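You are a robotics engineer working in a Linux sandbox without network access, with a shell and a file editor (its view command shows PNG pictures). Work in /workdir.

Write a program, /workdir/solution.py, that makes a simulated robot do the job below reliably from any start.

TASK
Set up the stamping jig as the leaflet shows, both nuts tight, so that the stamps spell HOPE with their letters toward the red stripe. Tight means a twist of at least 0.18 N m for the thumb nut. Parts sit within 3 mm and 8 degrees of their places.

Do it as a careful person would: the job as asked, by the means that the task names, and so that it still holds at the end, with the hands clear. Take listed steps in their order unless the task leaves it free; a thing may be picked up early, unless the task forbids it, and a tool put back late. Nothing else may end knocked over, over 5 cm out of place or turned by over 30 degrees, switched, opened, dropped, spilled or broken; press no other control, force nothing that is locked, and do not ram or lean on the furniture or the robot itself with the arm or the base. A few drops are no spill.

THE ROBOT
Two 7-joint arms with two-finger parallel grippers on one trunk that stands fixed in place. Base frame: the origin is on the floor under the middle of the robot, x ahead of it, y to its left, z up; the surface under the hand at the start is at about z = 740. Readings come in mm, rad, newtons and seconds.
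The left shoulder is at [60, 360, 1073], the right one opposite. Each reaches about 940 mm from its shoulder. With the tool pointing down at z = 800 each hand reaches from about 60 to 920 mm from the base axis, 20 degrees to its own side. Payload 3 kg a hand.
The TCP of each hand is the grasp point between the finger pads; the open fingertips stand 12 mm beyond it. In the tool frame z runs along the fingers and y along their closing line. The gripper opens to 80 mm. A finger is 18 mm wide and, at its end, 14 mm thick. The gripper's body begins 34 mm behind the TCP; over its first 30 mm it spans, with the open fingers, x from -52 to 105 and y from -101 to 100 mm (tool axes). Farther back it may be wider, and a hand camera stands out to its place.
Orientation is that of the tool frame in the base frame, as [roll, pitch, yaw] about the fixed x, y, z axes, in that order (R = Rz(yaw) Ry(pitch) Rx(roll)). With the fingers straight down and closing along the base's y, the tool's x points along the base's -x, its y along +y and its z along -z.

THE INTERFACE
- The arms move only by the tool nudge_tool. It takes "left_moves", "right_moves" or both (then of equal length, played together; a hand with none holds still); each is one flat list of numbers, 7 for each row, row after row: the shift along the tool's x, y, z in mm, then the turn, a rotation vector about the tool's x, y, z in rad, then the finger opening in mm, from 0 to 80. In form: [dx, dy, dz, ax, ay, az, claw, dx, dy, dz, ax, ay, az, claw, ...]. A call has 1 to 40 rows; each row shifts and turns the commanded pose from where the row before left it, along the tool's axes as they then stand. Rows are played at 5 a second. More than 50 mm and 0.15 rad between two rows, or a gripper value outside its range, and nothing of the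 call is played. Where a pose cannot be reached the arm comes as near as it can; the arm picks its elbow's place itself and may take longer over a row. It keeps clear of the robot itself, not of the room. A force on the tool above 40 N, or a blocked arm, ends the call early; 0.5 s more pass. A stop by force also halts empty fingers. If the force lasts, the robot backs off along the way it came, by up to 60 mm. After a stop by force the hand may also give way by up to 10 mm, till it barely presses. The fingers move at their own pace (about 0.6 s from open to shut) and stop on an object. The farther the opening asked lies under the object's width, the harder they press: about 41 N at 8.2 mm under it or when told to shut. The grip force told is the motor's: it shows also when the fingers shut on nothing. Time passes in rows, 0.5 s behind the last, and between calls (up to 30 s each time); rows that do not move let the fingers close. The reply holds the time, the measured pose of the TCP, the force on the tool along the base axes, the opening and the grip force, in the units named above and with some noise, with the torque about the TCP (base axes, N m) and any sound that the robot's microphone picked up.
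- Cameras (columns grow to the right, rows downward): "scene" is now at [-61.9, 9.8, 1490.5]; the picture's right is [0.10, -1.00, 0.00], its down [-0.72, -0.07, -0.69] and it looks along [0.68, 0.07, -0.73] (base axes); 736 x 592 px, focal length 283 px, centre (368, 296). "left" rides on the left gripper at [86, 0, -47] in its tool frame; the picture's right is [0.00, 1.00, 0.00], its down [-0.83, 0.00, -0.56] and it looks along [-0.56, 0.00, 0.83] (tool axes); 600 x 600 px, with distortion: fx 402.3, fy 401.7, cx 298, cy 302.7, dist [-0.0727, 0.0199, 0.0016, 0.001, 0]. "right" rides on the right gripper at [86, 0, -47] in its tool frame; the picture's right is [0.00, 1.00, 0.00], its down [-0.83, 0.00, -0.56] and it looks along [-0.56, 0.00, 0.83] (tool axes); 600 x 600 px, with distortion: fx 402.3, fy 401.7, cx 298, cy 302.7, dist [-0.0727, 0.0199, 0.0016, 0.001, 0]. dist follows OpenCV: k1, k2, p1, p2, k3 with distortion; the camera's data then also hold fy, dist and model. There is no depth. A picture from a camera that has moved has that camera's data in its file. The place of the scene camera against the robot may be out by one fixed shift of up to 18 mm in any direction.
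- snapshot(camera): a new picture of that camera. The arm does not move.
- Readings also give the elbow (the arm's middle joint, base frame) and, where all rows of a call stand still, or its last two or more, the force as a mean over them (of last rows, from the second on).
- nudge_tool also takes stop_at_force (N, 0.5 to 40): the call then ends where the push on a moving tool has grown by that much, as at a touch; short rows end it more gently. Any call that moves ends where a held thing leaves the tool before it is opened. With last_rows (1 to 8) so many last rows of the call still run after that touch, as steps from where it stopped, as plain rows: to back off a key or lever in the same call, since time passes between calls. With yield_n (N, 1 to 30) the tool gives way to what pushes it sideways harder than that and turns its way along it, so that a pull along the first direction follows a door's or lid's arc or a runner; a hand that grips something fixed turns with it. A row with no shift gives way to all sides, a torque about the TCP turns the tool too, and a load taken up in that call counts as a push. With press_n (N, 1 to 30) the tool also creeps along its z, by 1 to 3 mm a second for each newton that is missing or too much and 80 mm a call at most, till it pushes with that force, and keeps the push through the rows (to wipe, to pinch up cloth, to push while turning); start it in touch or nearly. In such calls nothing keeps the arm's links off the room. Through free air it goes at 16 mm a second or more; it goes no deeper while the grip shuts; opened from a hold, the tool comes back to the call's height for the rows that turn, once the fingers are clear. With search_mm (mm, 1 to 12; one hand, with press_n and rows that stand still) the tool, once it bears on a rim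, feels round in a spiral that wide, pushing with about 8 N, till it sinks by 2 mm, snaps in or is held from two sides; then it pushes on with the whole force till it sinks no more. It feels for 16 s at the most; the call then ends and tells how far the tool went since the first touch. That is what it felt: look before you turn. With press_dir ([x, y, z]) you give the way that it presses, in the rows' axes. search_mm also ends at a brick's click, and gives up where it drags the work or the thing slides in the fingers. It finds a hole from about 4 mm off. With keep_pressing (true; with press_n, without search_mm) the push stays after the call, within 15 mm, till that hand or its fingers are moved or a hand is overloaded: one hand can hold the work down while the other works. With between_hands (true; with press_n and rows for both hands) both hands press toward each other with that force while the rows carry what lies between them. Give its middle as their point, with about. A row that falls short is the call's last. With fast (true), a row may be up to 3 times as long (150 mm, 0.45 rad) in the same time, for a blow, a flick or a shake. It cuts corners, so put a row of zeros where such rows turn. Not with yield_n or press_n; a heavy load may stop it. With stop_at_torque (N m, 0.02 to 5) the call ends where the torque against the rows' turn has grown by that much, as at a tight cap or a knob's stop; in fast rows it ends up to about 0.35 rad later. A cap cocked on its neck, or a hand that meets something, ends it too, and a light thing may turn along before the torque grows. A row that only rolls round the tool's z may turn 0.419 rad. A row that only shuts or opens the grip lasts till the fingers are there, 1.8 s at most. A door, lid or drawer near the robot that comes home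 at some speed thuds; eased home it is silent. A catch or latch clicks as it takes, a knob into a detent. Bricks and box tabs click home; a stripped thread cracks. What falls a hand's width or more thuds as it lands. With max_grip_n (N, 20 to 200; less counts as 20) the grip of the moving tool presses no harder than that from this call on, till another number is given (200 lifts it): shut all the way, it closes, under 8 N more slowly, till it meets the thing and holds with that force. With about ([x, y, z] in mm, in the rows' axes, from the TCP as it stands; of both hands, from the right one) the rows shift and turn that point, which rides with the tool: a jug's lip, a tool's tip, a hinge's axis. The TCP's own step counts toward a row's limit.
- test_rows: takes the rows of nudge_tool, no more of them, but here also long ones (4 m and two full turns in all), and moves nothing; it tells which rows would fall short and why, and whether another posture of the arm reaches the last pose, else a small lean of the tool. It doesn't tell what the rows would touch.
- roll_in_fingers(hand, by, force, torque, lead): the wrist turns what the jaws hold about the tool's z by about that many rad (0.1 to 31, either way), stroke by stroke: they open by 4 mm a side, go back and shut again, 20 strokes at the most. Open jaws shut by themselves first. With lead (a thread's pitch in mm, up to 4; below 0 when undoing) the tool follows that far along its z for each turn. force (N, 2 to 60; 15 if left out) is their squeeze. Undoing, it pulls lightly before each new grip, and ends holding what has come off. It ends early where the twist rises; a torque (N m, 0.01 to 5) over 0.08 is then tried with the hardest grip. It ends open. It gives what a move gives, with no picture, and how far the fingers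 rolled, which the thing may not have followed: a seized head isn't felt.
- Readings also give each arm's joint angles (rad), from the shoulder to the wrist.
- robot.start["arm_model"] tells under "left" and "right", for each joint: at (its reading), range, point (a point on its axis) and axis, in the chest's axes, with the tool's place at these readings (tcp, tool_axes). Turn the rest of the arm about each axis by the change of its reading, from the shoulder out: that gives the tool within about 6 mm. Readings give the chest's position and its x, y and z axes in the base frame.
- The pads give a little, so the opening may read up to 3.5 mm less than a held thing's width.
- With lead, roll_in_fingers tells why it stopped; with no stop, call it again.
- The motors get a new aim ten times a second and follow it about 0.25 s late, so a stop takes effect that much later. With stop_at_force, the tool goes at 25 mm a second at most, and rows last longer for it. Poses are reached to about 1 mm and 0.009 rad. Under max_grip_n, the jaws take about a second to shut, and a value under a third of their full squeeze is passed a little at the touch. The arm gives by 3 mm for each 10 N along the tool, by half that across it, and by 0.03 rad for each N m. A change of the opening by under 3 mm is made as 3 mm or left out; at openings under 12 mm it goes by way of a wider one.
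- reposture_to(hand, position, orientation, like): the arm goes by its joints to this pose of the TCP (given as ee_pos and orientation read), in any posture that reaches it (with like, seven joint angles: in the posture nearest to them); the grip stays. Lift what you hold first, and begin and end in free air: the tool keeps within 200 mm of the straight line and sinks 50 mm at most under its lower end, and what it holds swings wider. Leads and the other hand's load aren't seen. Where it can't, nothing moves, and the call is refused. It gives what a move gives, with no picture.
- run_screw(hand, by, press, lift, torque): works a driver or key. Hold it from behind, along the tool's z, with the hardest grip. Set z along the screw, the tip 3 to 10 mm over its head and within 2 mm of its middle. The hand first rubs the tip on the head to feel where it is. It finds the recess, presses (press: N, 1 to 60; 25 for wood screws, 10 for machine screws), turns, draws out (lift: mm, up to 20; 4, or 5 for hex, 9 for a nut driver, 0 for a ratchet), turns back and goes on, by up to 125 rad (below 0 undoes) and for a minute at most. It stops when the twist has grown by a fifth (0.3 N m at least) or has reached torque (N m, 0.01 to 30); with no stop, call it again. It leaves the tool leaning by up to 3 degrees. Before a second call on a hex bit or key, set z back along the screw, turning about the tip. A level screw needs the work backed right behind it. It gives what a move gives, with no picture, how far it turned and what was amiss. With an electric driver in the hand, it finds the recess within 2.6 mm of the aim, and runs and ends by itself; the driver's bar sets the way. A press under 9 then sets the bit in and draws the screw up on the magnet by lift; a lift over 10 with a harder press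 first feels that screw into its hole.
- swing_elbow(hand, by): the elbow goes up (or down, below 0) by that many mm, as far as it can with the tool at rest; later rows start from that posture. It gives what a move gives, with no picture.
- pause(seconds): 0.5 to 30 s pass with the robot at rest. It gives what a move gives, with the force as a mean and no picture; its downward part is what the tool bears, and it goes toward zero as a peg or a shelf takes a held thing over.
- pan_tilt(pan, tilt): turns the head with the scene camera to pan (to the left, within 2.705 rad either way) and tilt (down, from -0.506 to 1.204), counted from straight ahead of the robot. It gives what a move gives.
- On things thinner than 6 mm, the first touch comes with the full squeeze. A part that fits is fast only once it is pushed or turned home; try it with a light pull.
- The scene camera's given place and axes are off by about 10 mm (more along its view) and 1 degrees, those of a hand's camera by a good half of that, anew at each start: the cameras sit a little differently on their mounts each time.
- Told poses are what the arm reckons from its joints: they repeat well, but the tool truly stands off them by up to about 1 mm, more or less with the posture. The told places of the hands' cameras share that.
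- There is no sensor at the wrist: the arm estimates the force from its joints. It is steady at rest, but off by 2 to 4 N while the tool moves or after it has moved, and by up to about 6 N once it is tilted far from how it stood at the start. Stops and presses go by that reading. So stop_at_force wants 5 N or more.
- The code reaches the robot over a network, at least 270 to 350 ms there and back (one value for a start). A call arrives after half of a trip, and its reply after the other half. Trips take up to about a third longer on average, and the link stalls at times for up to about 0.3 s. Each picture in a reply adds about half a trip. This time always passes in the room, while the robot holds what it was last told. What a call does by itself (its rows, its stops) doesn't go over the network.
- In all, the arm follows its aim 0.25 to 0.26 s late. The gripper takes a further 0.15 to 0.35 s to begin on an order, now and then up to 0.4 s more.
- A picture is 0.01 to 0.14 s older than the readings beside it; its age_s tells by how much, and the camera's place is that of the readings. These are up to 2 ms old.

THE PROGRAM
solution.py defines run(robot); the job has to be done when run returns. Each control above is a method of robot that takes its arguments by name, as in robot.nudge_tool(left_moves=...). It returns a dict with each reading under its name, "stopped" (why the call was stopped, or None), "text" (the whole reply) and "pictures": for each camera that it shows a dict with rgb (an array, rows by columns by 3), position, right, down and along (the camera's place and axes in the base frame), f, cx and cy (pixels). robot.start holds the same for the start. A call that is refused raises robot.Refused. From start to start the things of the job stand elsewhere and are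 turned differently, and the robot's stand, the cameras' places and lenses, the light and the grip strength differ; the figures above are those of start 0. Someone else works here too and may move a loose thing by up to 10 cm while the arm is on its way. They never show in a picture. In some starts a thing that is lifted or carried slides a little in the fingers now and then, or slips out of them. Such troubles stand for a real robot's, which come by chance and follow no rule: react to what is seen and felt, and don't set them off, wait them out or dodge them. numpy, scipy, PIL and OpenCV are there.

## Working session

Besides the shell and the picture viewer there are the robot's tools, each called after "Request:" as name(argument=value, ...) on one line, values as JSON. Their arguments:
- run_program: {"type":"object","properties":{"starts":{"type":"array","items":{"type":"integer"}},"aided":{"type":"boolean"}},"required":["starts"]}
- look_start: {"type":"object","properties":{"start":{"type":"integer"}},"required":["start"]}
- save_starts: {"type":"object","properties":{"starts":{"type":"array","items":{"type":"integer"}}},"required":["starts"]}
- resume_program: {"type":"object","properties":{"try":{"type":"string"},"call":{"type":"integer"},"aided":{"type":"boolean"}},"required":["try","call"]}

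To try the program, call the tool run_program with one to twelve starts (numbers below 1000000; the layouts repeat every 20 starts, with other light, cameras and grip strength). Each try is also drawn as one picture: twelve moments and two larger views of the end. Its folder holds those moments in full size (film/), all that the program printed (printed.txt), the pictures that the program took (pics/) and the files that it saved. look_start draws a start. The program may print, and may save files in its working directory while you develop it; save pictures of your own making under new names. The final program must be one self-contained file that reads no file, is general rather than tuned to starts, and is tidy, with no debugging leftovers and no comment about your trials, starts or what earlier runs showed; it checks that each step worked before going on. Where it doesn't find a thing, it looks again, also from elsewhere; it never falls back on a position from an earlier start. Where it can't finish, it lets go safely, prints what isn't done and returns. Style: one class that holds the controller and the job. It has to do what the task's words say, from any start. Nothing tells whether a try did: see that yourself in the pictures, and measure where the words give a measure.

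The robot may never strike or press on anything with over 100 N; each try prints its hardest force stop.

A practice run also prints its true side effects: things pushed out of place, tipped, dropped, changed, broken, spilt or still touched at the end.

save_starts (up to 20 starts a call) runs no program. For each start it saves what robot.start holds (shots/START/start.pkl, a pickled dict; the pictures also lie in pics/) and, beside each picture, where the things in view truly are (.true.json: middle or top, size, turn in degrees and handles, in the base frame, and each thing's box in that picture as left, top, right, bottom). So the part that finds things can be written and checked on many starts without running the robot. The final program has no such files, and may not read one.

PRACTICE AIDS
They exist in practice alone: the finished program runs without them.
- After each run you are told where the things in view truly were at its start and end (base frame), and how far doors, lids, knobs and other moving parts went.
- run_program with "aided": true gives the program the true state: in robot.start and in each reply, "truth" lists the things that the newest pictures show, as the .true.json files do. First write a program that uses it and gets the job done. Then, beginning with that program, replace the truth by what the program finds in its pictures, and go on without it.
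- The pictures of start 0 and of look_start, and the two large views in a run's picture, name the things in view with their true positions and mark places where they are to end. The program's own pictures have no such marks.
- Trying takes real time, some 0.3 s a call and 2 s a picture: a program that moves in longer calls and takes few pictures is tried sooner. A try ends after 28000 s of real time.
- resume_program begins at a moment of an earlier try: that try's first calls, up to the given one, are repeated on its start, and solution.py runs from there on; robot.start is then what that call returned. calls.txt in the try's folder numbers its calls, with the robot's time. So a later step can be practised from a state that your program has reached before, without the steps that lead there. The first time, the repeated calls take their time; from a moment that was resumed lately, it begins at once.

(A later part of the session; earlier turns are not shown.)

```bash
cd /workdir && cat src/p1_geom.py
```

```text
"""Sets up the stamping jig: plate, guide, two thumb nuts, then the stamps that spell the word.

Lengths are in mm, angles in rad, and a pose is a 4 x 4 matrix. The jig's frame lies under the
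middle of the jig, with x pointing away from the red stripe and z up. The jig can slide on its
board; the board's frame is where the jig's was at first. A part's frame lies in the middle of
its top face, with y along its length.
"""
from itertools import combinations, product
from types import SimpleNamespace

import cv2
import numpy as np
from scipy.ndimage import gaussian_filter1d, maximum_filter
from scipy.spatial.transform import Rotation

QUARTER = np.pi / 2
GAMMA = 2.2
SIDE = {"left": 1, "right": -1}
inverse = np.linalg.inv
length = np.linalg.norm


# ---------------------------------------------------------------- geometry

def shift(x=0.0, y=0.0, z=0.0):
    pose = np.eye(4)
    pose[:3, 3] = x, y, z
    return pose


def turn(x=0.0, y=0.0, z=0.0):
    pose = np.eye(4)
    pose[:3, :3] = cv2.Rodrigues(np.array([x, y, z], float))[0]
    return pose


def nudged(pose, change):
    """The pose, shifted along and turned about its own axes."""
    return pose @ shift(*change[:3]) @ turn(*change[3:6])


def place(pose):
    return pose[:3, 3]


def apply(pose, points):
    return np.asarray(points, float) @ pose[:3, :3].T + pose[:3, 3]


def twist(pose):
    return Rotation.from_matrix(pose[:3, :3]).as_rotvec()


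def heading(pose):
    return np.arctan2(-pose[0, 1], pose[1, 1])


def lean(pose):
    return np.arccos(min(1.0, abs(pose[2, 2])))


def wrap(angle):
    return (angle + np.pi) % (2 * np.pi) - np.pi


def hand_axes(yaw, tilt=0.0, roll=0.0):
    """Fingers down; at yaw 0 the camera is on the robot's side, and a tilt raises the camera."""
    return turn(z=yaw) @ turn(y=tilt) @ turn(x=roll) @ turn(y=np.pi)


def corners(box):
    return np.array(list(product(*box)), float)


def depth_outside(box, points):
    """Distance of points from a box, below zero inside it."""
    low, high = np.transpose(box)
    out = np.maximum(low - points, points - high)
    return length(np.maximum(out, 0), axis=-1) + np.minimum(out.max(-1), 0)


WIRE = np.array([point for point in corners([np.linspace(-1, 1, 21)] * 3) if (abs(point) == 1).sum() > 1])


def solid(pose, box):
    """A box as the pose of its middle and its half sizes."""
    return pose @ shift(*np.mean(box, 1)), np.ptp(box, axis=1) / 2


def least_gap(pose, movers, obstacles):
    """The least distance, up to 50, between solids that ride on a pose and fixed ones."""
    (poses, halves), (others, sizes) = (map(np.array, zip(*group)) for group in (movers, obstacles))
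    between = (inverse(others) @ pose)[:, None] @ poses
    spans = (abs(between[..., :3, :3]) @ halves[..., None])[..., 0] + sizes[:, None]
    bounds, gap = (abs(between[..., :3, 3]) - spans).max(-1), 50.0
    for other, mover in zip(*np.unravel_index(bounds.argsort(None), bounds.shape)):
        if bounds[other, mover] >= gap:
            break
        into = between[other, mover]
        gap = min(gap, depth_outside(np.outer(sizes[other], (-1, 1)), apply(into, WIRE * halves[mover])).min(),
                  depth_outside(np.outer(halves[mover], (-1, 1)), apply(inverse(into), WIRE * sizes[other])).min())
    return gap


# ---------------------------------------------------------------- shapes
# A shape lists points on a thing's edges, each as [point, direction of the edge, normal of its face].

def edge(start, end, normal=(0, 0, 1), pitch=4.0):
    start, along = np.array(start, float), np.subtract(end, start)
    shares = np.linspace(0, 1, max(2, round(length(along) / pitch)) + 2)[1:-1]
    return np.array([[start + share * along, along / length(along), normal] for share in shares])


def rectangle(x, y, z, half_x, half_y, pitch=4.0):
    ring = [(x + a * half_x, y + b * half_y, z) for a, b in [(1, 1), (-1, 1), (-1, -1), (1, -1), (1, 1)]]
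    return np.vstack([edge(start, end, pitch=pitch) for start, end in zip(ring, ring[1:])])


def circle(y, z, radius, count, outward=0.0, upward=1.0):
    angles = np.arange(count) * 2 * np.pi / count
    return np.array([[(radius * c, y + radius * s, z), (-s, c, 0), (outward * c, outward * s, upward)]
                     for c, s in zip(np.cos(angles), np.sin(angles))])


def carried(pose, shape):
    return shape @ pose[:3, :3].T + np.outer((1, 0, 0), place(pose))


# ---------------------------------------------------------------- pictures

def read_picture(picture):
    axes = np.transpose([picture["right"], picture["down"], picture["along"]])
    eye = shift(*picture["position"]) @ turn(*Rotation.from_matrix(axes).as_rotvec())
    lens = np.array([[picture["f"], 0, picture["cx"]], [0, picture.get("fy", picture["f"]), picture["cy"]], [0, 0, 1]])
    image = cv2.GaussianBlur(picture["rgb"].astype(np.float32) ** GAMMA, (0, 0), 0.7) ** (1 / GAMMA)
    frame = np.pad(np.ones(np.subtract(image.shape[:2], 12), np.uint8), 6)
    return SimpleNamespace(eye=eye, lens=lens, warp=np.array(picture.get("dist", np.zeros(5)), float), image=image,
                           soft=cv2.GaussianBlur(image, (0, 0), 1.0), frame=frame, open=frame)


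def to_pixels(view, points):
    """Pixels of points that are given in the camera's frame."""
    flat = points[..., :2] / np.maximum(points[..., 2:], 1)
    x, y = np.moveaxis(np.clip(flat, -1.2, 1.2), -1, 0)
    k1, k2, p1, p2, k3 = view.warp
    r2 = x * x + y * y
    gain = r2 * (k1 + r2 * (k2 + r2 * k3))
    bend = [x * gain + 2 * p1 * x * y + p2 * (r2 + 2 * x * x), y * gain + p1 * (r2 + 2 * y * y) + 2 * p2 * x * y]
    return (flat + np.stack(bend, -1)) * np.diag(view.lens)[:2] + view.lens[:2, 2]


def project(view, points):
    return to_pixels(view, apply(inverse(view.eye), points))


def sample(image, pixels):
    """The image's values at pixels; zero outside it."""
    flat = pixels.reshape(-1, 2).astype(np.float32)
    grid = np.resize(flat, (len(flat) // 1000 + 1, 1000, 2))
    values = cv2.remap(image, grid, None, cv2.INTER_LINEAR).reshape(-1, *image.shape[2:])
    return values[:len(flat)].reshape(pixels.shape[:-1] + image.shape[2:])


def covered(view, solids, margin):
    """A copy of a view in which solids hide what lies behind them."""
    view = SimpleNamespace(**{**vars(view), "open": view.open.copy()})
    for pose, half in solids:
        points = apply(inverse(view.eye) @ pose, WIRE * half)
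        if (points[:, 2] > 10).any():
            hull = cv2.convexHull(to_pixels(view, points[points[:, 2] > 10]).astype(np.int32))
            cv2.fillConvexPoly(view.open, hull, 0)
            cv2.polylines(view.open, [hull], True, 0, 2 * margin + 1)
    return view


def in_view(view, points):
    return sample(view.open, project(view, points)) > 0


def plan_view(view, pose, span_x, span_y, pitch):
    """The picture laid flat on the x-y plane of a pose: points, their colours and which are in view."""
    x, y = np.meshgrid(np.arange(*span_x, pitch), np.arange(*span_y, pitch), indexing="ij")
    points = apply(pose, np.stack([x, y, 0 * x], -1))
    return points, sample(view.image, project(view, points)), in_view(view, points)


def at_height(view, points, z):
    """Where the lines of sight through points meet a level plane."""
    rays = points - place(view.eye)
    return place(view.eye) + rays * (z - view.eye[2, 3]) / rays[..., 2:]


def warmth(colours):
    return np.log((colours[..., 0] + 10) / (colours[..., 2] + 10))


def tint_match(colours, wanted):
    """How much colours are like a wanted one, whatever their brightness; green and blue may also be paled by glare."""
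    tints, wanted = colours / (length(colours, axis=-1, keepdims=True) + 2), np.divide(wanted, length(wanted))
    shades = [wanted + glare for glare in ((-0.1, 0.0, 0.13, 0.3) if wanted[0] < 0.5 else (0.0,))]
    apart = np.min([length(tints - shade / length(shade), axis=-1) for shade in shades], axis=0)
    return np.exp(-(apart / 0.11) ** 2).astype(np.float32)


def brightness(view):
    return np.percentile(length(view.soft, axis=-1), 75)


def colour_match(view, colour):
    """A picture of how well a view shows a colour that is given in shares of the view's brightness."""
    share = length(view.soft, axis=-1) / length(colour) / brightness(view)
    return tint_match(view.soft, colour) * np.clip(4 * share - 2, 0, 1).astype(np.float32) * view.open


def edge_pixels(view, shapes):
    """Pixels of edge points given in the camera's frame, the directions across them, and which can be seen."""
    points, along, normals = np.moveaxis(shapes, -2, 0)
    pixels = to_pixels(view, points)
    across = (to_pixels(view, points + 0.1 * along) - pixels)[..., ::-1] * (1, -1)
    across /= length(across, axis=-1, keepdims=True) + 1e-9
    facing = (points * normals).sum(-1) < -0.15 * length(points, axis=-1)
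    return pixels, across, facing & (sample(view.open, pixels) > 0)


def find_edges(view, shape, reach):
    """The picture's edges within reach (pixels) of a shape given in the camera's frame."""
    pixels, across, seen = edge_pixels(view, shape)
    steps = np.arange(-reach - 2, reach + 2.01, 0.25)
    lines = pixels[:, None] + steps[:, None] * across[:, None]
    along = across[:, None, ::-1] * (1, -1)
    light = np.mean([sample(view.image, lines + side * along) ** GAMMA for side in (-1, 0, 1)], axis=0)
    slope = 4 * length(gaussian_filter1d(light, 2.5, axis=1, order=1), axis=2)
    level = length(light, axis=2) + 40 ** GAMMA
    peaks = (slope >= np.roll(slope, 1, 1)) & (slope > np.roll(slope, -1, 1)) & (abs(steps) < reach)
    merit = peaks * np.sqrt(slope / level) * np.exp(-0.5 * (steps / reach) ** 2)
    best, index = np.clip(merit.argmax(1), 1, len(steps) - 2), np.arange(len(shape))
    before, peak, after = (slope[index, best + side] for side in (-1, 0, 1))
    offset = steps[best] + 0.25 * np.clip((before - after) / (2 * (before - 2 * peak + after) - 1e-6), -1, 1)
    weight = seen * merit.any(1) * np.clip((peak / level[index, best] - 0.03) / 0.07, 0, 1)
    return pixels + offset[:, None] * across, across, weight, seen


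def fit(shape, views, posing, spread, reaches):
    """Fits a shape to the edges in pictures.

    posing(values) gives the shape's pose in each camera's frame; the values start at zero and are
    expected within spread. Each camera may also stand a little off its told place. Returns the
    values and the share of the edge points in view that were found where they should be.
    """
    def poses(trial):
        offsets = 0.15 * trial[len(spread):].reshape(-1, 3)
        return [shift(*offset) @ pose for offset, pose in zip(offsets, posing(trial[:len(spread)] * spread))]

    def misses(trial):
        drawn = [to_pixels(view, apply(pose, shape[:, 0])) for view, pose in zip(views, poses(trial))]
        return ((np.concatenate(drawn) - pixels) * across).sum(1)

    state = np.zeros(len(spread) + 3 * len(views))
    free = np.eye(len(state))[:len(state) if len(views) > 1 else len(spread)]
    for reach in reaches:
        found = [find_edges(view, carried(pose, shape), reach) for view, pose in zip(views, poses(state))]
        pixels, across, weight, seen = (np.concatenate(part) for part in zip(*found))
        miss = misses(state)
        slopes = np.transpose([(misses(state + 1e-3 * unit) - miss) / 1e-3 for unit in free]) @ free
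        step = np.zeros(len(state))
        for scale in np.geomspace(reach, max(0.5, reach / 4), 8):
            weighted = slopes.T * weight / (1 + ((miss + slopes @ step) / scale) ** 2) / max(1, scale) ** 2
            step = -np.linalg.solve(weighted @ slopes + np.eye(len(state)), weighted @ miss + state)
        state += step
    hits = weight * (abs(misses(state)) < 1.3)
    return state[:len(spread)] * spread, hits.sum() / max(seen.sum(), 0.15 * len(shape))


def refine(shape, views, pose, spread, reaches=(6, 4, 3, 2, 2)):
    """The pose that fits best near a given one, and the share of the edges found."""
    change, found = fit(shape, views, lambda values: [inverse(view.eye) @ nudged(pose, values) for view in views],
                        np.array(spread, float), reaches)
    return nudged(pose, change), found


def edge_merit(shape, views, poses, width):
    """For each of many poses, how strongly the pictures change across the shape's edges."""
    total, count = 0.0, 0.0
    for view in views:
        local = inverse(view.eye) @ np.asarray(poses)
        shapes = np.einsum("hij,nkj->hnki", local[:, :3, :3], shape)
        shapes[:, :, 0] += local[:, None, :3, 3]
        pixels, across, seen = edge_pixels(view, shapes)
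        one, other = (sample(view.soft, pixels + side * width * across) for side in (1, -1))
        contrast = length(one - other, axis=-1) / (length(one + other, axis=-1) / 2 + 60)
        total, count = total + (seen * np.tanh(contrast / 0.2)).sum(1), count + seen.sum(1)
    return total / np.maximum(count, 0.2 * len(shape) * len(views))


def climb(merit, spread, first=400, rounds=8):
    """Looks for the values, within about spread of zero, with the most merit. Returns both."""
    dice = np.random.default_rng(0)
    spread = np.array(spread, float)
    trials = dice.uniform(-1, 1, (first, len(spread))) * spread
    merits = merit(trials)
    for scale in first ** (-1 / len(spread)) * np.geomspace(1, 0.15, rounds):
        best = np.argsort(-merits)[:12]
        fresh = np.repeat(trials[best], 12, 0) + dice.normal(size=(144, len(spread))) * spread * scale
        trials, merits = np.vstack([trials[best], fresh]), np.concatenate([merits[best], merit(fresh)])
    return trials[merits.argmax()], merits.max()


def slide(merit, pose, spread, first=150, rounds=4):
    """The pose, slid and turned in its own plane within a spread, that has the most merit. Returns both."""
    def moved(values):
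        return pose @ shift(*values[:2]) @ turn(z=values[2])

    values, best = climb(lambda trials: merit(np.array([moved(trial) for trial in trials])), spread, first, rounds)
    return moved(values), best


def aligned(shape, view, pose, spread):
    return slide(lambda poses: edge_merit(shape, [view], poses, 2.5), pose, spread)[0]


def painted(patches):
    """Points and their colours on level patches, of which each hides the earlier ones."""
    points, colours = np.zeros((0, 3)), np.zeros((0, 3))
    for (x, y), z, pitch, colour in patches:
        free = depth_outside([x, y], points[:, :2]) > 2
        fresh = corners([np.linspace(low + 3, high - 3, 2 + int((high - low) / step))
                         for (low, high), step in zip((x, y), pitch)] + [[z]])
        points, colours = np.vstack([points[free], fresh]), np.vstack([colours[free], [colour] * len(fresh)])
    return points, colours


def likeness(view, paint, poses):
    """For each of many poses in the camera's frame, how well the picture's colours follow painted points."""
    pixels = to_pixels(view, paint[0] @ poses[:, :3, :3].transpose(0, 2, 1) + poses[:, None, :3, 3])
    seen = (sample(view.open, pixels) > 0)[..., None]
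    count = seen.sum(1, keepdims=True) + 1e-3
    one, other = (seen * (logs - (seen * logs).sum(1, keepdims=True) / count)
                  for logs in (np.log(sample(view.image, pixels) + 15), np.log(paint[1] + 15)))
    one, other = (logs - 0.5 * logs.mean(2, keepdims=True) for logs in (one, other))
    match = (one * other).sum((1, 2)) / np.sqrt((one * one).sum((1, 2)) * (other * other).sum((1, 2)) + 1e-6)
    return match * np.minimum(1, count.ravel() / (0.4 * len(paint[0])))
```

```bash
cd /workdir && cat src/p2_models.py
```

```text
# ---------------------------------------------------------------- the things

STUDS = (60, -60)
SOCKETS = (30, 10, -10, -30)
RACK_SLOTS = (-125, -165, -205, -245)
TABLE_Z, ANVIL_Z, STUD_Z = -9.0, 27.8, 57.0

LABEL = rectangle(-64, 0, 0.1, 8, 55)
STRIPE = np.vstack([edge((-25.8, -79.5, 20), (-25.8, 79.5, 20)),
                    *[edge((-35, y, 20), (-25.8, y, 20), pitch=1.5) for y in (-79.5, 79.5)]])
ANVIL = rectangle(0, 0, ANVIL_Z, 8.9, 72)
BOARD_MARKS = np.vstack([LABEL, STRIPE, ANVIL, rectangle(30, 0, 0, 110, 280, 16)])
BROWN, BRASS = (60, 35, 22), (0.66, 0.49, 0.05)
JIG_PATCHES = [([(-35, 35), (-85, 85)], 19, (12, 14), (15, 15, 15)), ([(-36, -26), (-80, 80)], 20, (20, 7), (160, 30, 20)),
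               ([(-9, 9), (-72, 72)], ANVIL_Z, (20, 10), (110, 110, 110))]
JIG_PAINT = painted([([(-52, 52), (-102, 102)], 0, (14, 14), BROWN), *JIG_PATCHES])
BOARD_PAINT = painted([([(-115, 160), (-315, 315)], TABLE_Z, (22, 30), (150, 120, 70)),
                       ([(-80, 140), (-280, 280)], 0, (30, 30), BROWN),
                       ([(-72, -56), (-55, 55)], 0, (20, 10), (130, 120, 95)), *JIG_PATCHES])
FLOORS = [[(-600, 900), (-900, 900), (-100, TABLE_Z)], [(-80, 140), (-280, 280), (TABLE_Z, 0)]]
BOARD_FITTINGS = [[(50, 80), (-265, -105), (0, 22)], *[[(-37, -13), (y - 6, y + 6), (0, 10)] for y in (145, 235)]]
JIG_BODY = [[(-36, 35), (-85, 85), (0, 20)], [(-9, 9), (-72, 72), (0, ANVIL_Z)],
            *[[(-3, 3), (y - 3, y + 3), (0, STUD_Z)] for y in STUDS]]
RACK_HOLES = [(55, 75), (-265, -105), (21, 22)]

LEAFLET_SLOPE = turn(y=np.radians(-70))
LEAFLET = [(-10, 288), (-218, 218), (-60, 7)]
LEAFLET_FACE = apply(LEAFLET_SLOPE, corners([(5, 12, 20), np.linspace(-204, 204, 50), [0]]))
LEAFLET_AROUND = np.vstack([corners([(-7, -14), np.linspace(-225, 225, 50), [0]]),
                            corners([(0, 8, 16), (-245, -232, -219, 219, 232, 245), [0]])])

HAND = [solid(np.eye(4), box) for box in [
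    [(-19, 19), (-102, 102), (-50, -34)], [(-31, 31), (-102, 102), (-126, -50)], [(-53, -26), (-19, 19), (-85, -42)],
    [(72, 112), (-20, 20), (-84, -38)], [(25, 85), (-12, 12), (-90, -60)], [(-55, 55), (-55, 55), (-300, -126)]]]
FINGER = [[(-9, 9), (0, 14), (-6, 12)], [(-10.5, 10.5), (0, 20), (-20, -6)], [(-10.5, 10.5), (0, 27), (-34, -20)]]
PAD, WRIST, WRIST_OFFSET, WRIST_MIDDLE, FOREARM_REACH = 7.0, 207.0, 88.0, 0.95, 719.0


def fingers(opening, tool=np.eye(4)):
    return [solid(tool @ turn(z=side) @ shift(y=opening / 2), box) for side in (0, np.pi) for box in FINGER]


def square_bar(top, bottom, pitch, half=5.9, end=5.9):
    """The long edges and the lower end of a stretch of a stamp."""
    side = np.vstack([*[edge((-half, y * half, top), (-end, y * end, bottom), (-1, 0, 0), pitch) for y in (-1, 1)],
                      edge((-end, -end, bottom), (-end, end, bottom), (-1, 0, 0), 1.5)])
    return np.vstack([carried(turn(z=k * QUARTER), side) for k in range(4)])


LETTER_FACE, LEGIBLE = shift(-6.1, 0, -13.5) @ turn(y=-QUARTER), 0.62
STAMP_HEAD = np.vstack([rectangle(0, 0, 0, 5.6, 5.6, 1.5), square_bar(0, -27.8, 2)])
STAMP = np.vstack([STAMP_HEAD, square_bar(-28, -63.8, 4), square_bar(-63.8, -72, 2, end=3.5)])
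NUT_BODY = np.vstack([circle(0, 0, 3.38, 20), circle(0, -9.6, 12.85, 32, 1, 0), circle(0, -9.6, 12.85, 32, 0, -1),
                      circle(0, -0.5, 12.85, 32, 0.9, -0.4), circle(0, -14, 8, 24, 0.5, -0.85), circle(0, -14, 3.38, 20, 0, -1)])
ROUND_HOLES = np.vstack([circle(y, 0, 3.45, 16) for y in STUDS])
SQUARE_HOLES = np.vstack([rectangle(0, y, 0, 6.45, 6.45, 2.5) for y in SOCKETS])
# sure: the share of the edges that proves a part is there. keys: the points that must meet their mates.
# way_in: the part's travel from there to its seat. slack: how far above its seat it may be let go.
# probe: the steps, along and across the pads, in which it is tried round its seat.
KINDS = {
    "plate": SimpleNamespace(
        box=[(-13, 13), (-70, 70), (-1.5, 0)], edges=np.vstack([rectangle(0, 0, 0, 13, 70), ROUND_HOLES]), sure=0.55,
        keys=[(0, y, 0) for y in STUDS], way_in=29.5, slack=2.5, probe=(0.8, 0.8)),
    "guide": SimpleNamespace(
        box=[(-13, 13), (-72, 72), (-20, 0)], edges=np.vstack([rectangle(0, 0, 0, 13, 72), ROUND_HOLES, SQUARE_HOLES]),
        sure=0.55, keys=[(0, y, -20) for y in STUDS], way_in=28.0, slack=2.5, probe=(0.8, 0.8)),
    "nut": SimpleNamespace(
        box=[(-13, 13), (-13, 13), (-14, 0)], edges=np.vstack([circle(0, -0.8, 12.85, 40), NUT_BODY]),
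        sure=0.45, keys=[(0, 0, -14)], way_in=2.0, slack=3.5, probe=(1.2, 0.9)),
    "stamp": SimpleNamespace(
        box=[(-6, 6), (-6, 6), (-72, 0)], edges=STAMP_HEAD,
        sure=0.35, keys=[(0, -6, -72), (0, 6, -72)], way_in=22.0, slack=9.0, probe=(3.5, 1.5)),
}
CLOSE_EDGES = {"nut": np.vstack([circle(0, 0, 12.2, 48), NUT_BODY]), "stamp": STAMP}
SEATS = {"plate": shift(z=ANVIL_Z + 1.5), "guide": shift(z=ANVIL_Z + 21.5)}
SOCKET_SEATS = [shift(0, y, ANVIL_Z + 73.5) for y in SOCKETS]
RACK_SEATS = [shift(65, y, 72) for y in RACK_SLOTS]
NUT_SEATS = [shift(0, y, STUD_Z + 12) for y in STUDS]
NUT_HOME_Z, PITCH = ANVIL_Z + 35.5, 1.0

# A way to grasp gives, in the part's frame, the least, the best and the greatest value of what may be chosen:
# the hand's yaw, tilt, roll and spin, the place of the pads' middle (along, height, aside) and the fingers' play.
ANY_ANGLE, SLIGHT_TILT = (-np.pi, 0, np.pi), (-0.5, 0, 0.5)
FROM_ABOVE = {"plate": dict(tilt=SLIGHT_TILT, along=(-30, 0, 30), height=(-1, -1, 5.5)),
              "guide": dict(tilt=SLIGHT_TILT, along=(-30, 0, 30), height=(-9, -9, -1)),
              "stamp": dict(tilt=SLIGHT_TILT, height=(-13, -13, -8))}
NUT_UPRIGHT = dict(yaw=ANY_ANGLE, height=(-5.5, -5.5, -2))
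NUT_ANYHOW = dict(yaw=ANY_ANGLE, tilt=(-1.1, 0, 1.1), roll=(-0.5, 0, 0.5), height=(-5.5, -5.5, 0), aside=(-6, 0, 6))
NUT_TOPPLED = dict(NUT_ANYHOW, tilt=ANY_ANGLE, height=(-12, -5, -2))
# A lying stamp has its y axis up. Taken aslant by its head it can be stood up;
# else it is taken from above, by its sides or by its ends, and moved.
STAMP_ASLANT = dict(facing=-1, tilt=(-0.98, -0.87, -0.8), along=(4, 4.5, 6), height=(-18, -12, -10))
STAMP_LYING = [dict(facing=side, tilt=side * QUARTER + np.array((-0.7, 0, 0.7)), roll=(-0.2, 0, 0.2), spin=(-0.45, 0, 0.45),
                    along=(0, 1, 5), height=(-58, -36, -12)) for side in (1, -1)]
STAMP_LYING += [dict(facing=1, tilt=[QUARTER] * 3, roll=(-0.8, 0, 0.8), spin=[side * QUARTER] * 3, aside=(-6, 0, 6),
                     along=(0, 1, 5.5), height=[-36] * 3) for side in (1, -1)]
GRASP_COSTS = dict(yaw=0.05, tilt=2, roll=6, spin=5, along=0.05, height=0.06, aside=0.2, play=0.06)


def new_part(kind, pose, found=0.0, letter=None):
    return SimpleNamespace(kind=kind, pose=pose, found=found, letter=letter, seated=False, tight=False, hand=None, grip=None)


def from_above(kind, facings=(1, -1)):
    return [dict(FROM_ABOVE[kind], facing=facing) for facing in facings]


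def edges_of(part):
    return STAMP if part.kind == "stamp" and lean(part.pose) > 0.5 else KINDS[part.kind].edges


def levelled(kind, pose):
    """A pose without the slight lean that is only an error of measuring."""
    if lean(pose) > (0.15 if kind == "nut" else 0.06) or kind == "nut" and pose[2, 2] < 0:
        return pose
    return shift(*place(pose)) @ turn(z=0 if kind == "nut" else heading(pose))


def squared(kind, grip):
    """A part's pose in the tool's frame after the closing fingers have centred and squared it."""
    across = grip[1, :3] * ((1, 1, 0) if kind == "nut" else abs(grip[1, :3]) == abs(grip[1, :3]).max())
    swing = np.cross(grip[:3, :3] @ across / length(across), (0, 1, 0))
    grip = shift(z=PAD) @ turn(*swing) @ shift(z=-PAD) @ grip
    return shift(y=-apply(grip, np.mean(KINDS[kind].box, 1))[1]) @ grip


def on_jig(seat):
    """Seats on the jig are given in its frame, those in the rack in the board's."""
    return abs(seat[1, 3]) < 100


# ---------------------------------------------------------------- finding them

def showing(views, point):
    """The nearest few of the views that show a point."""
    views = [view for view in views if in_view(view, point[None])[0]] or views
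    return sorted(views, key=lambda view: length(place(view.eye) - point))[:6]


def looked_at(view, plane):
    """The point of a level plane, in its own frame, that lies in the middle of a picture."""
    return apply(inverse(plane), at_height(view, apply(view.eye, (0, 0, 1)), plane[2, 3]))


def dark_holes(view, plane):
    """Small dark spots in a bright face near a plane: their points on it, and the colour round each."""
    points, colours, seen = plan_view(view, plane @ shift(*looked_at(view, plane)), (-300, 300), (-300, 300), 0.8)
    bright = np.log(cv2.GaussianBlur(colours[..., :2].mean(-1), (0, 0), 1.0) + 10)
    ring = np.round(circle(0, 0, 8, 12)[:, 0, :2]).astype(int)
    depth = np.min([np.roll(bright * seen, step, (0, 1)) for step in ring], axis=0) - bright
    depth = cv2.GaussianBlur(np.maximum(depth, 0) * seen, (0, 0), 1.5)
    spots = np.argwhere((depth > 0.12) & (depth == maximum_filter(depth, 11)))
    return [(points[i, j].copy(), np.median(colours[tuple(((ring + (i, j)) % bright.shape).T)], axis=0)) for i, j in spots]


def bar_pose(one, other, roll=0.0):
    along = (one - other) / length(one - other)
    return shift(*(one + other) / 2) @ turn(z=np.arctan2(-along[0], along[1])) @ turn(x=np.arcsin(along[2])) @ turn(y=roll)


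def guess_bar(kind, view, views, one, other):
    """A plate or guide whose round holes lie on two lines of sight, if the edges speak for one."""
    z = view.eye[2, 3] + (one[2] - view.eye[2, 3]) * (STUDS[0] - STUDS[1]) / length(one - other)

    def pose(values):
        return bar_pose(at_height(view, one, z + values[0] + values[1]), at_height(view, other, z + values[0] - values[1]), values[2])

    edges = KINDS[kind].edges
    if edge_merit(edges, [view], [pose((0, 0, 0))], 2)[0] > 0.45:
        return pose(climb(lambda trials: edge_merit(edges, views, [pose(t) for t in trials], 2), (10, 15, 0.4), 150, 4)[0])


def coloured_spots(views, board, colour):
    """The places on and round the board that show a colour in the most pictures, best first."""
    middles = np.array([looked_at(view, board) for view in views])
    x, y = (np.arange(middles[:, axis].min() - 230, middles[:, axis].max() + 230, 4) for axis in (0, 1))
    layers = np.array([apply(board, corners([x, y, [z]])) for z in range(-3, 95, 6)])
    votes, count = np.zeros(layers.shape[:2]), np.ones(layers.shape[:2])
    for view in views:
        match = cv2.GaussianBlur(colour_match(view, colour), (0, 0), 4)
        for level, points in enumerate(layers):
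            pixels = project(view, points)
            votes[level] += sample(match, pixels)
            count[level] += sample(view.open, pixels)
    share = (votes / count).reshape(-1, len(x), len(y))
    peaks = np.flatnonzero((share > 0.12) & (share == maximum_filter(share, (7, 9, 9))))
    return layers.reshape(-1, 3)[peaks[np.argsort(-share.flat[peaks])]]


def guess_nuts(view, views, hole):
    """The upright and the upturned nut that fit best with their hole on a line of sight."""
    def guess(face):
        def pose(values):
            return shift(*at_height(view, hole, hole[2] + values[0])) @ turn(*values[1:]) @ face

        return pose(climb(lambda trials: edge_merit(KINDS["nut"].edges, views, [pose(t) for t in trials], 1.5),
                          (18, 0.75, 0.75), 300, 5)[0])

    return [guess(np.eye(4)), guess(turn(x=np.pi) @ shift(z=14))]


def guess_toppled_nuts(views, spot):
    """Nuts that stand on their rim near a brassy spot, facing all ways."""
    def brassy(trials):
        rings = np.vstack([circle(0, 0, radius, 12)[:, 0] for radius in (4, 8, 14, 17)])
        return sum(sample(match, project(view, spot + trials[:, None] + rings @ view.eye[:3, :3].T)) @ np.repeat((1, -1), 24)
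                   for view, match in zip(views, matches))

    def guess(yaw):
        def pose(values):
            return shift(*middle + values[:3]) @ turn(z=yaw + values[3]) @ turn(x=QUARTER + values[4]) @ shift(z=5.5)

        return pose(climb(lambda trials: edge_merit(KINDS["nut"].edges, views, [pose(t) for t in trials], 1.5),
                          (3, 3, 4, 0.55, 0.35), 300, 5)[0])

    matches = [cv2.GaussianBlur(colour_match(view, BRASS), (0, 0), 2) for view in views]
    middle = spot + climb(brassy, (12, 12, 16))[0]
    return [guess(yaw) for yaw in np.arange(6) * np.pi / 3]


def guess_stamps(views, head, colour):
    """Lying stamps, y axis up and pointing all ways, whose coloured head is near a point; the three best."""
    def pose(values, yaw):
        return shift(*head + values[:3]) @ turn(z=yaw + values[3]) @ turn(x=QUARTER + values[4]) @ shift(z=14)

    def merit(trials, yaw):
        poses = [pose(trial, yaw) for trial in trials]
        points = np.array([apply(tried, corners([(-3, 3), [0], (-2, -26, -33, -42)])) for tried in poses])
        match = [sample(image, project(view, points)) @ np.tile((1, 1, -1, -1), 2) / 4 for view, image in zip(views, matches)]
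        return edge_merit(STAMP[::3], views, poses, 2) + 0.5 * np.mean(match, axis=0)

    matches = [colour_match(view, colour) for view in views]
    found = {yaw: climb(lambda trials: merit(trials, yaw), (7, 7, 9, 0.45, 0.8), 500, 6) for yaw in np.arange(8) * np.pi / 4}
    return [pose(found[yaw][0], yaw) for yaw in sorted(found, key=lambda yaw: -found[yaw][1])[:3]]


def guess_leaflet(views, board):
    """The leaflet's foot: where the table's warm colour gives way to pale card."""
    table, pale = apply(board, BOARD_PAINT[0][BOARD_PAINT[0][:, 2] == TABLE_Z]), []
    for view in views:
        wood = np.median(warmth(sample(view.image, project(view, table[in_view(view, table)]))))
        pale.append(np.clip((wood - warmth(view.image)) / 0.25 - 1.3, -1, 1).astype(np.float32) * view.open)
    points = np.vstack([LEAFLET_FACE, LEAFLET_AROUND])
    signs = np.where(np.arange(len(points)) < len(LEAFLET_FACE), 1, -1) / len(points)

    def merit(poses):
        placed = np.array([apply(pose, points) for pose in poses])
        return np.mean([sample(image, project(view, placed)) @ signs for view, image in zip(views, pale)], axis=0)

    pose, best = slide(merit, board @ shift(200, 0, TABLE_Z), (70, 220, 0.3), 1200, 8)
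    return pose if best > 0.15 else None


def guess_painted(view, paint, around, spread, trials, least=0.6):
    """The level pose, within a spread round a given one, at which the picture shows a paint; else None."""
    pose, match = slide(lambda poses: likeness(view, paint, inverse(view.eye) @ poses), around, spread, trials, 8)
    return pose if match > least else None


def hand_eye(views, board):
    """From pictures of the bare jig: how the camera sits off its told place, the board's pose, the share of edges found."""
    def merit(trials):
        boards = np.array([board @ shift(*trial[:2]) @ turn(z=trial[2]) for trial in trials])
        backs = np.array([shift(*-trial[3:]) for trial in trials])
        return sum(likeness(view, BOARD_PAINT, backs @ inverse(view.eye) @ boards) for view in views)

    def solved(values):
        return nudged(shift(*rough[3:]), values), board @ shift(*values[6:9] + (*rough[:2], 0)) @ turn(z=rough[2] + values[9])

    def posing(values):
        offset, pose = solved(values)
        return [inverse(view.eye @ offset) @ pose for view in views]

    rough, _ = climb(merit, (15, 15, 0.04, 12, 12, 20), 300)
    values, found = fit(BOARD_MARKS, views, posing,
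                        np.array([6, 6, 6, 0.015, 0.015, 0.015, 10, 10, 3, 0.03]), (10, 8, 6, 4, 3, 2, 2))
    return *solved(values), found


def letter_match(view, stamp, letter):
    """How much the label on a stamp's front looks like a letter."""
    _, colours, _ = plan_view(view, stamp @ LETTER_FACE, (-7, 7), (-4.75, 4.75), 0.25)
    glyph = cv2.putText(np.zeros((140, 140), np.uint8), letter, (15, 120), cv2.FONT_HERSHEY_SIMPLEX, 4, 255, 12)
    left, top, width, height = cv2.boundingRect(glyph)
    glyph = cv2.resize(glyph[top:top + height, left:left + width], (25, 34), interpolation=cv2.INTER_AREA)
    glyph = cv2.GaussianBlur(np.pad(glyph, 3).astype(np.float32), (0, 0), 1.5)
    return cv2.matchTemplate(-colours[::-1, ::-1].mean(-1), glyph, cv2.TM_CCOEFF_NORMED).max()


def read_letter(view, stamp, letters):
    """The one of some letters that a stamp's front shows, or None."""
    match, letter = max((letter_match(view, stamp, letter), letter) for letter in letters)
    return letter if match > LEGIBLE else None


def label_turn(views, stamp, letter):
    """The quarter turn about a stamp's length that brings its label to the front, be it from the face not seen."""
    def match(pose):
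        eyes = [apply(inverse(pose @ LETTER_FACE), place(view.eye)) for view in views]
        return max((letter_match(view, pose, letter) for view, eye in zip(views, eyes) if eye[2] > 0.25 * length(eye)),
                   default=LEGIBLE)

    return max((turn(z=k * QUARTER) for k in range(4)), key=lambda spin: match(stamp @ spin))


def head_colour(view, stamp):
    points = apply(stamp, corners([(-3, 0, 3), (-3, 0, 3), [0]]))
    return np.median(sample(view.soft, project(view, points)), axis=0) / brightness(view)
```

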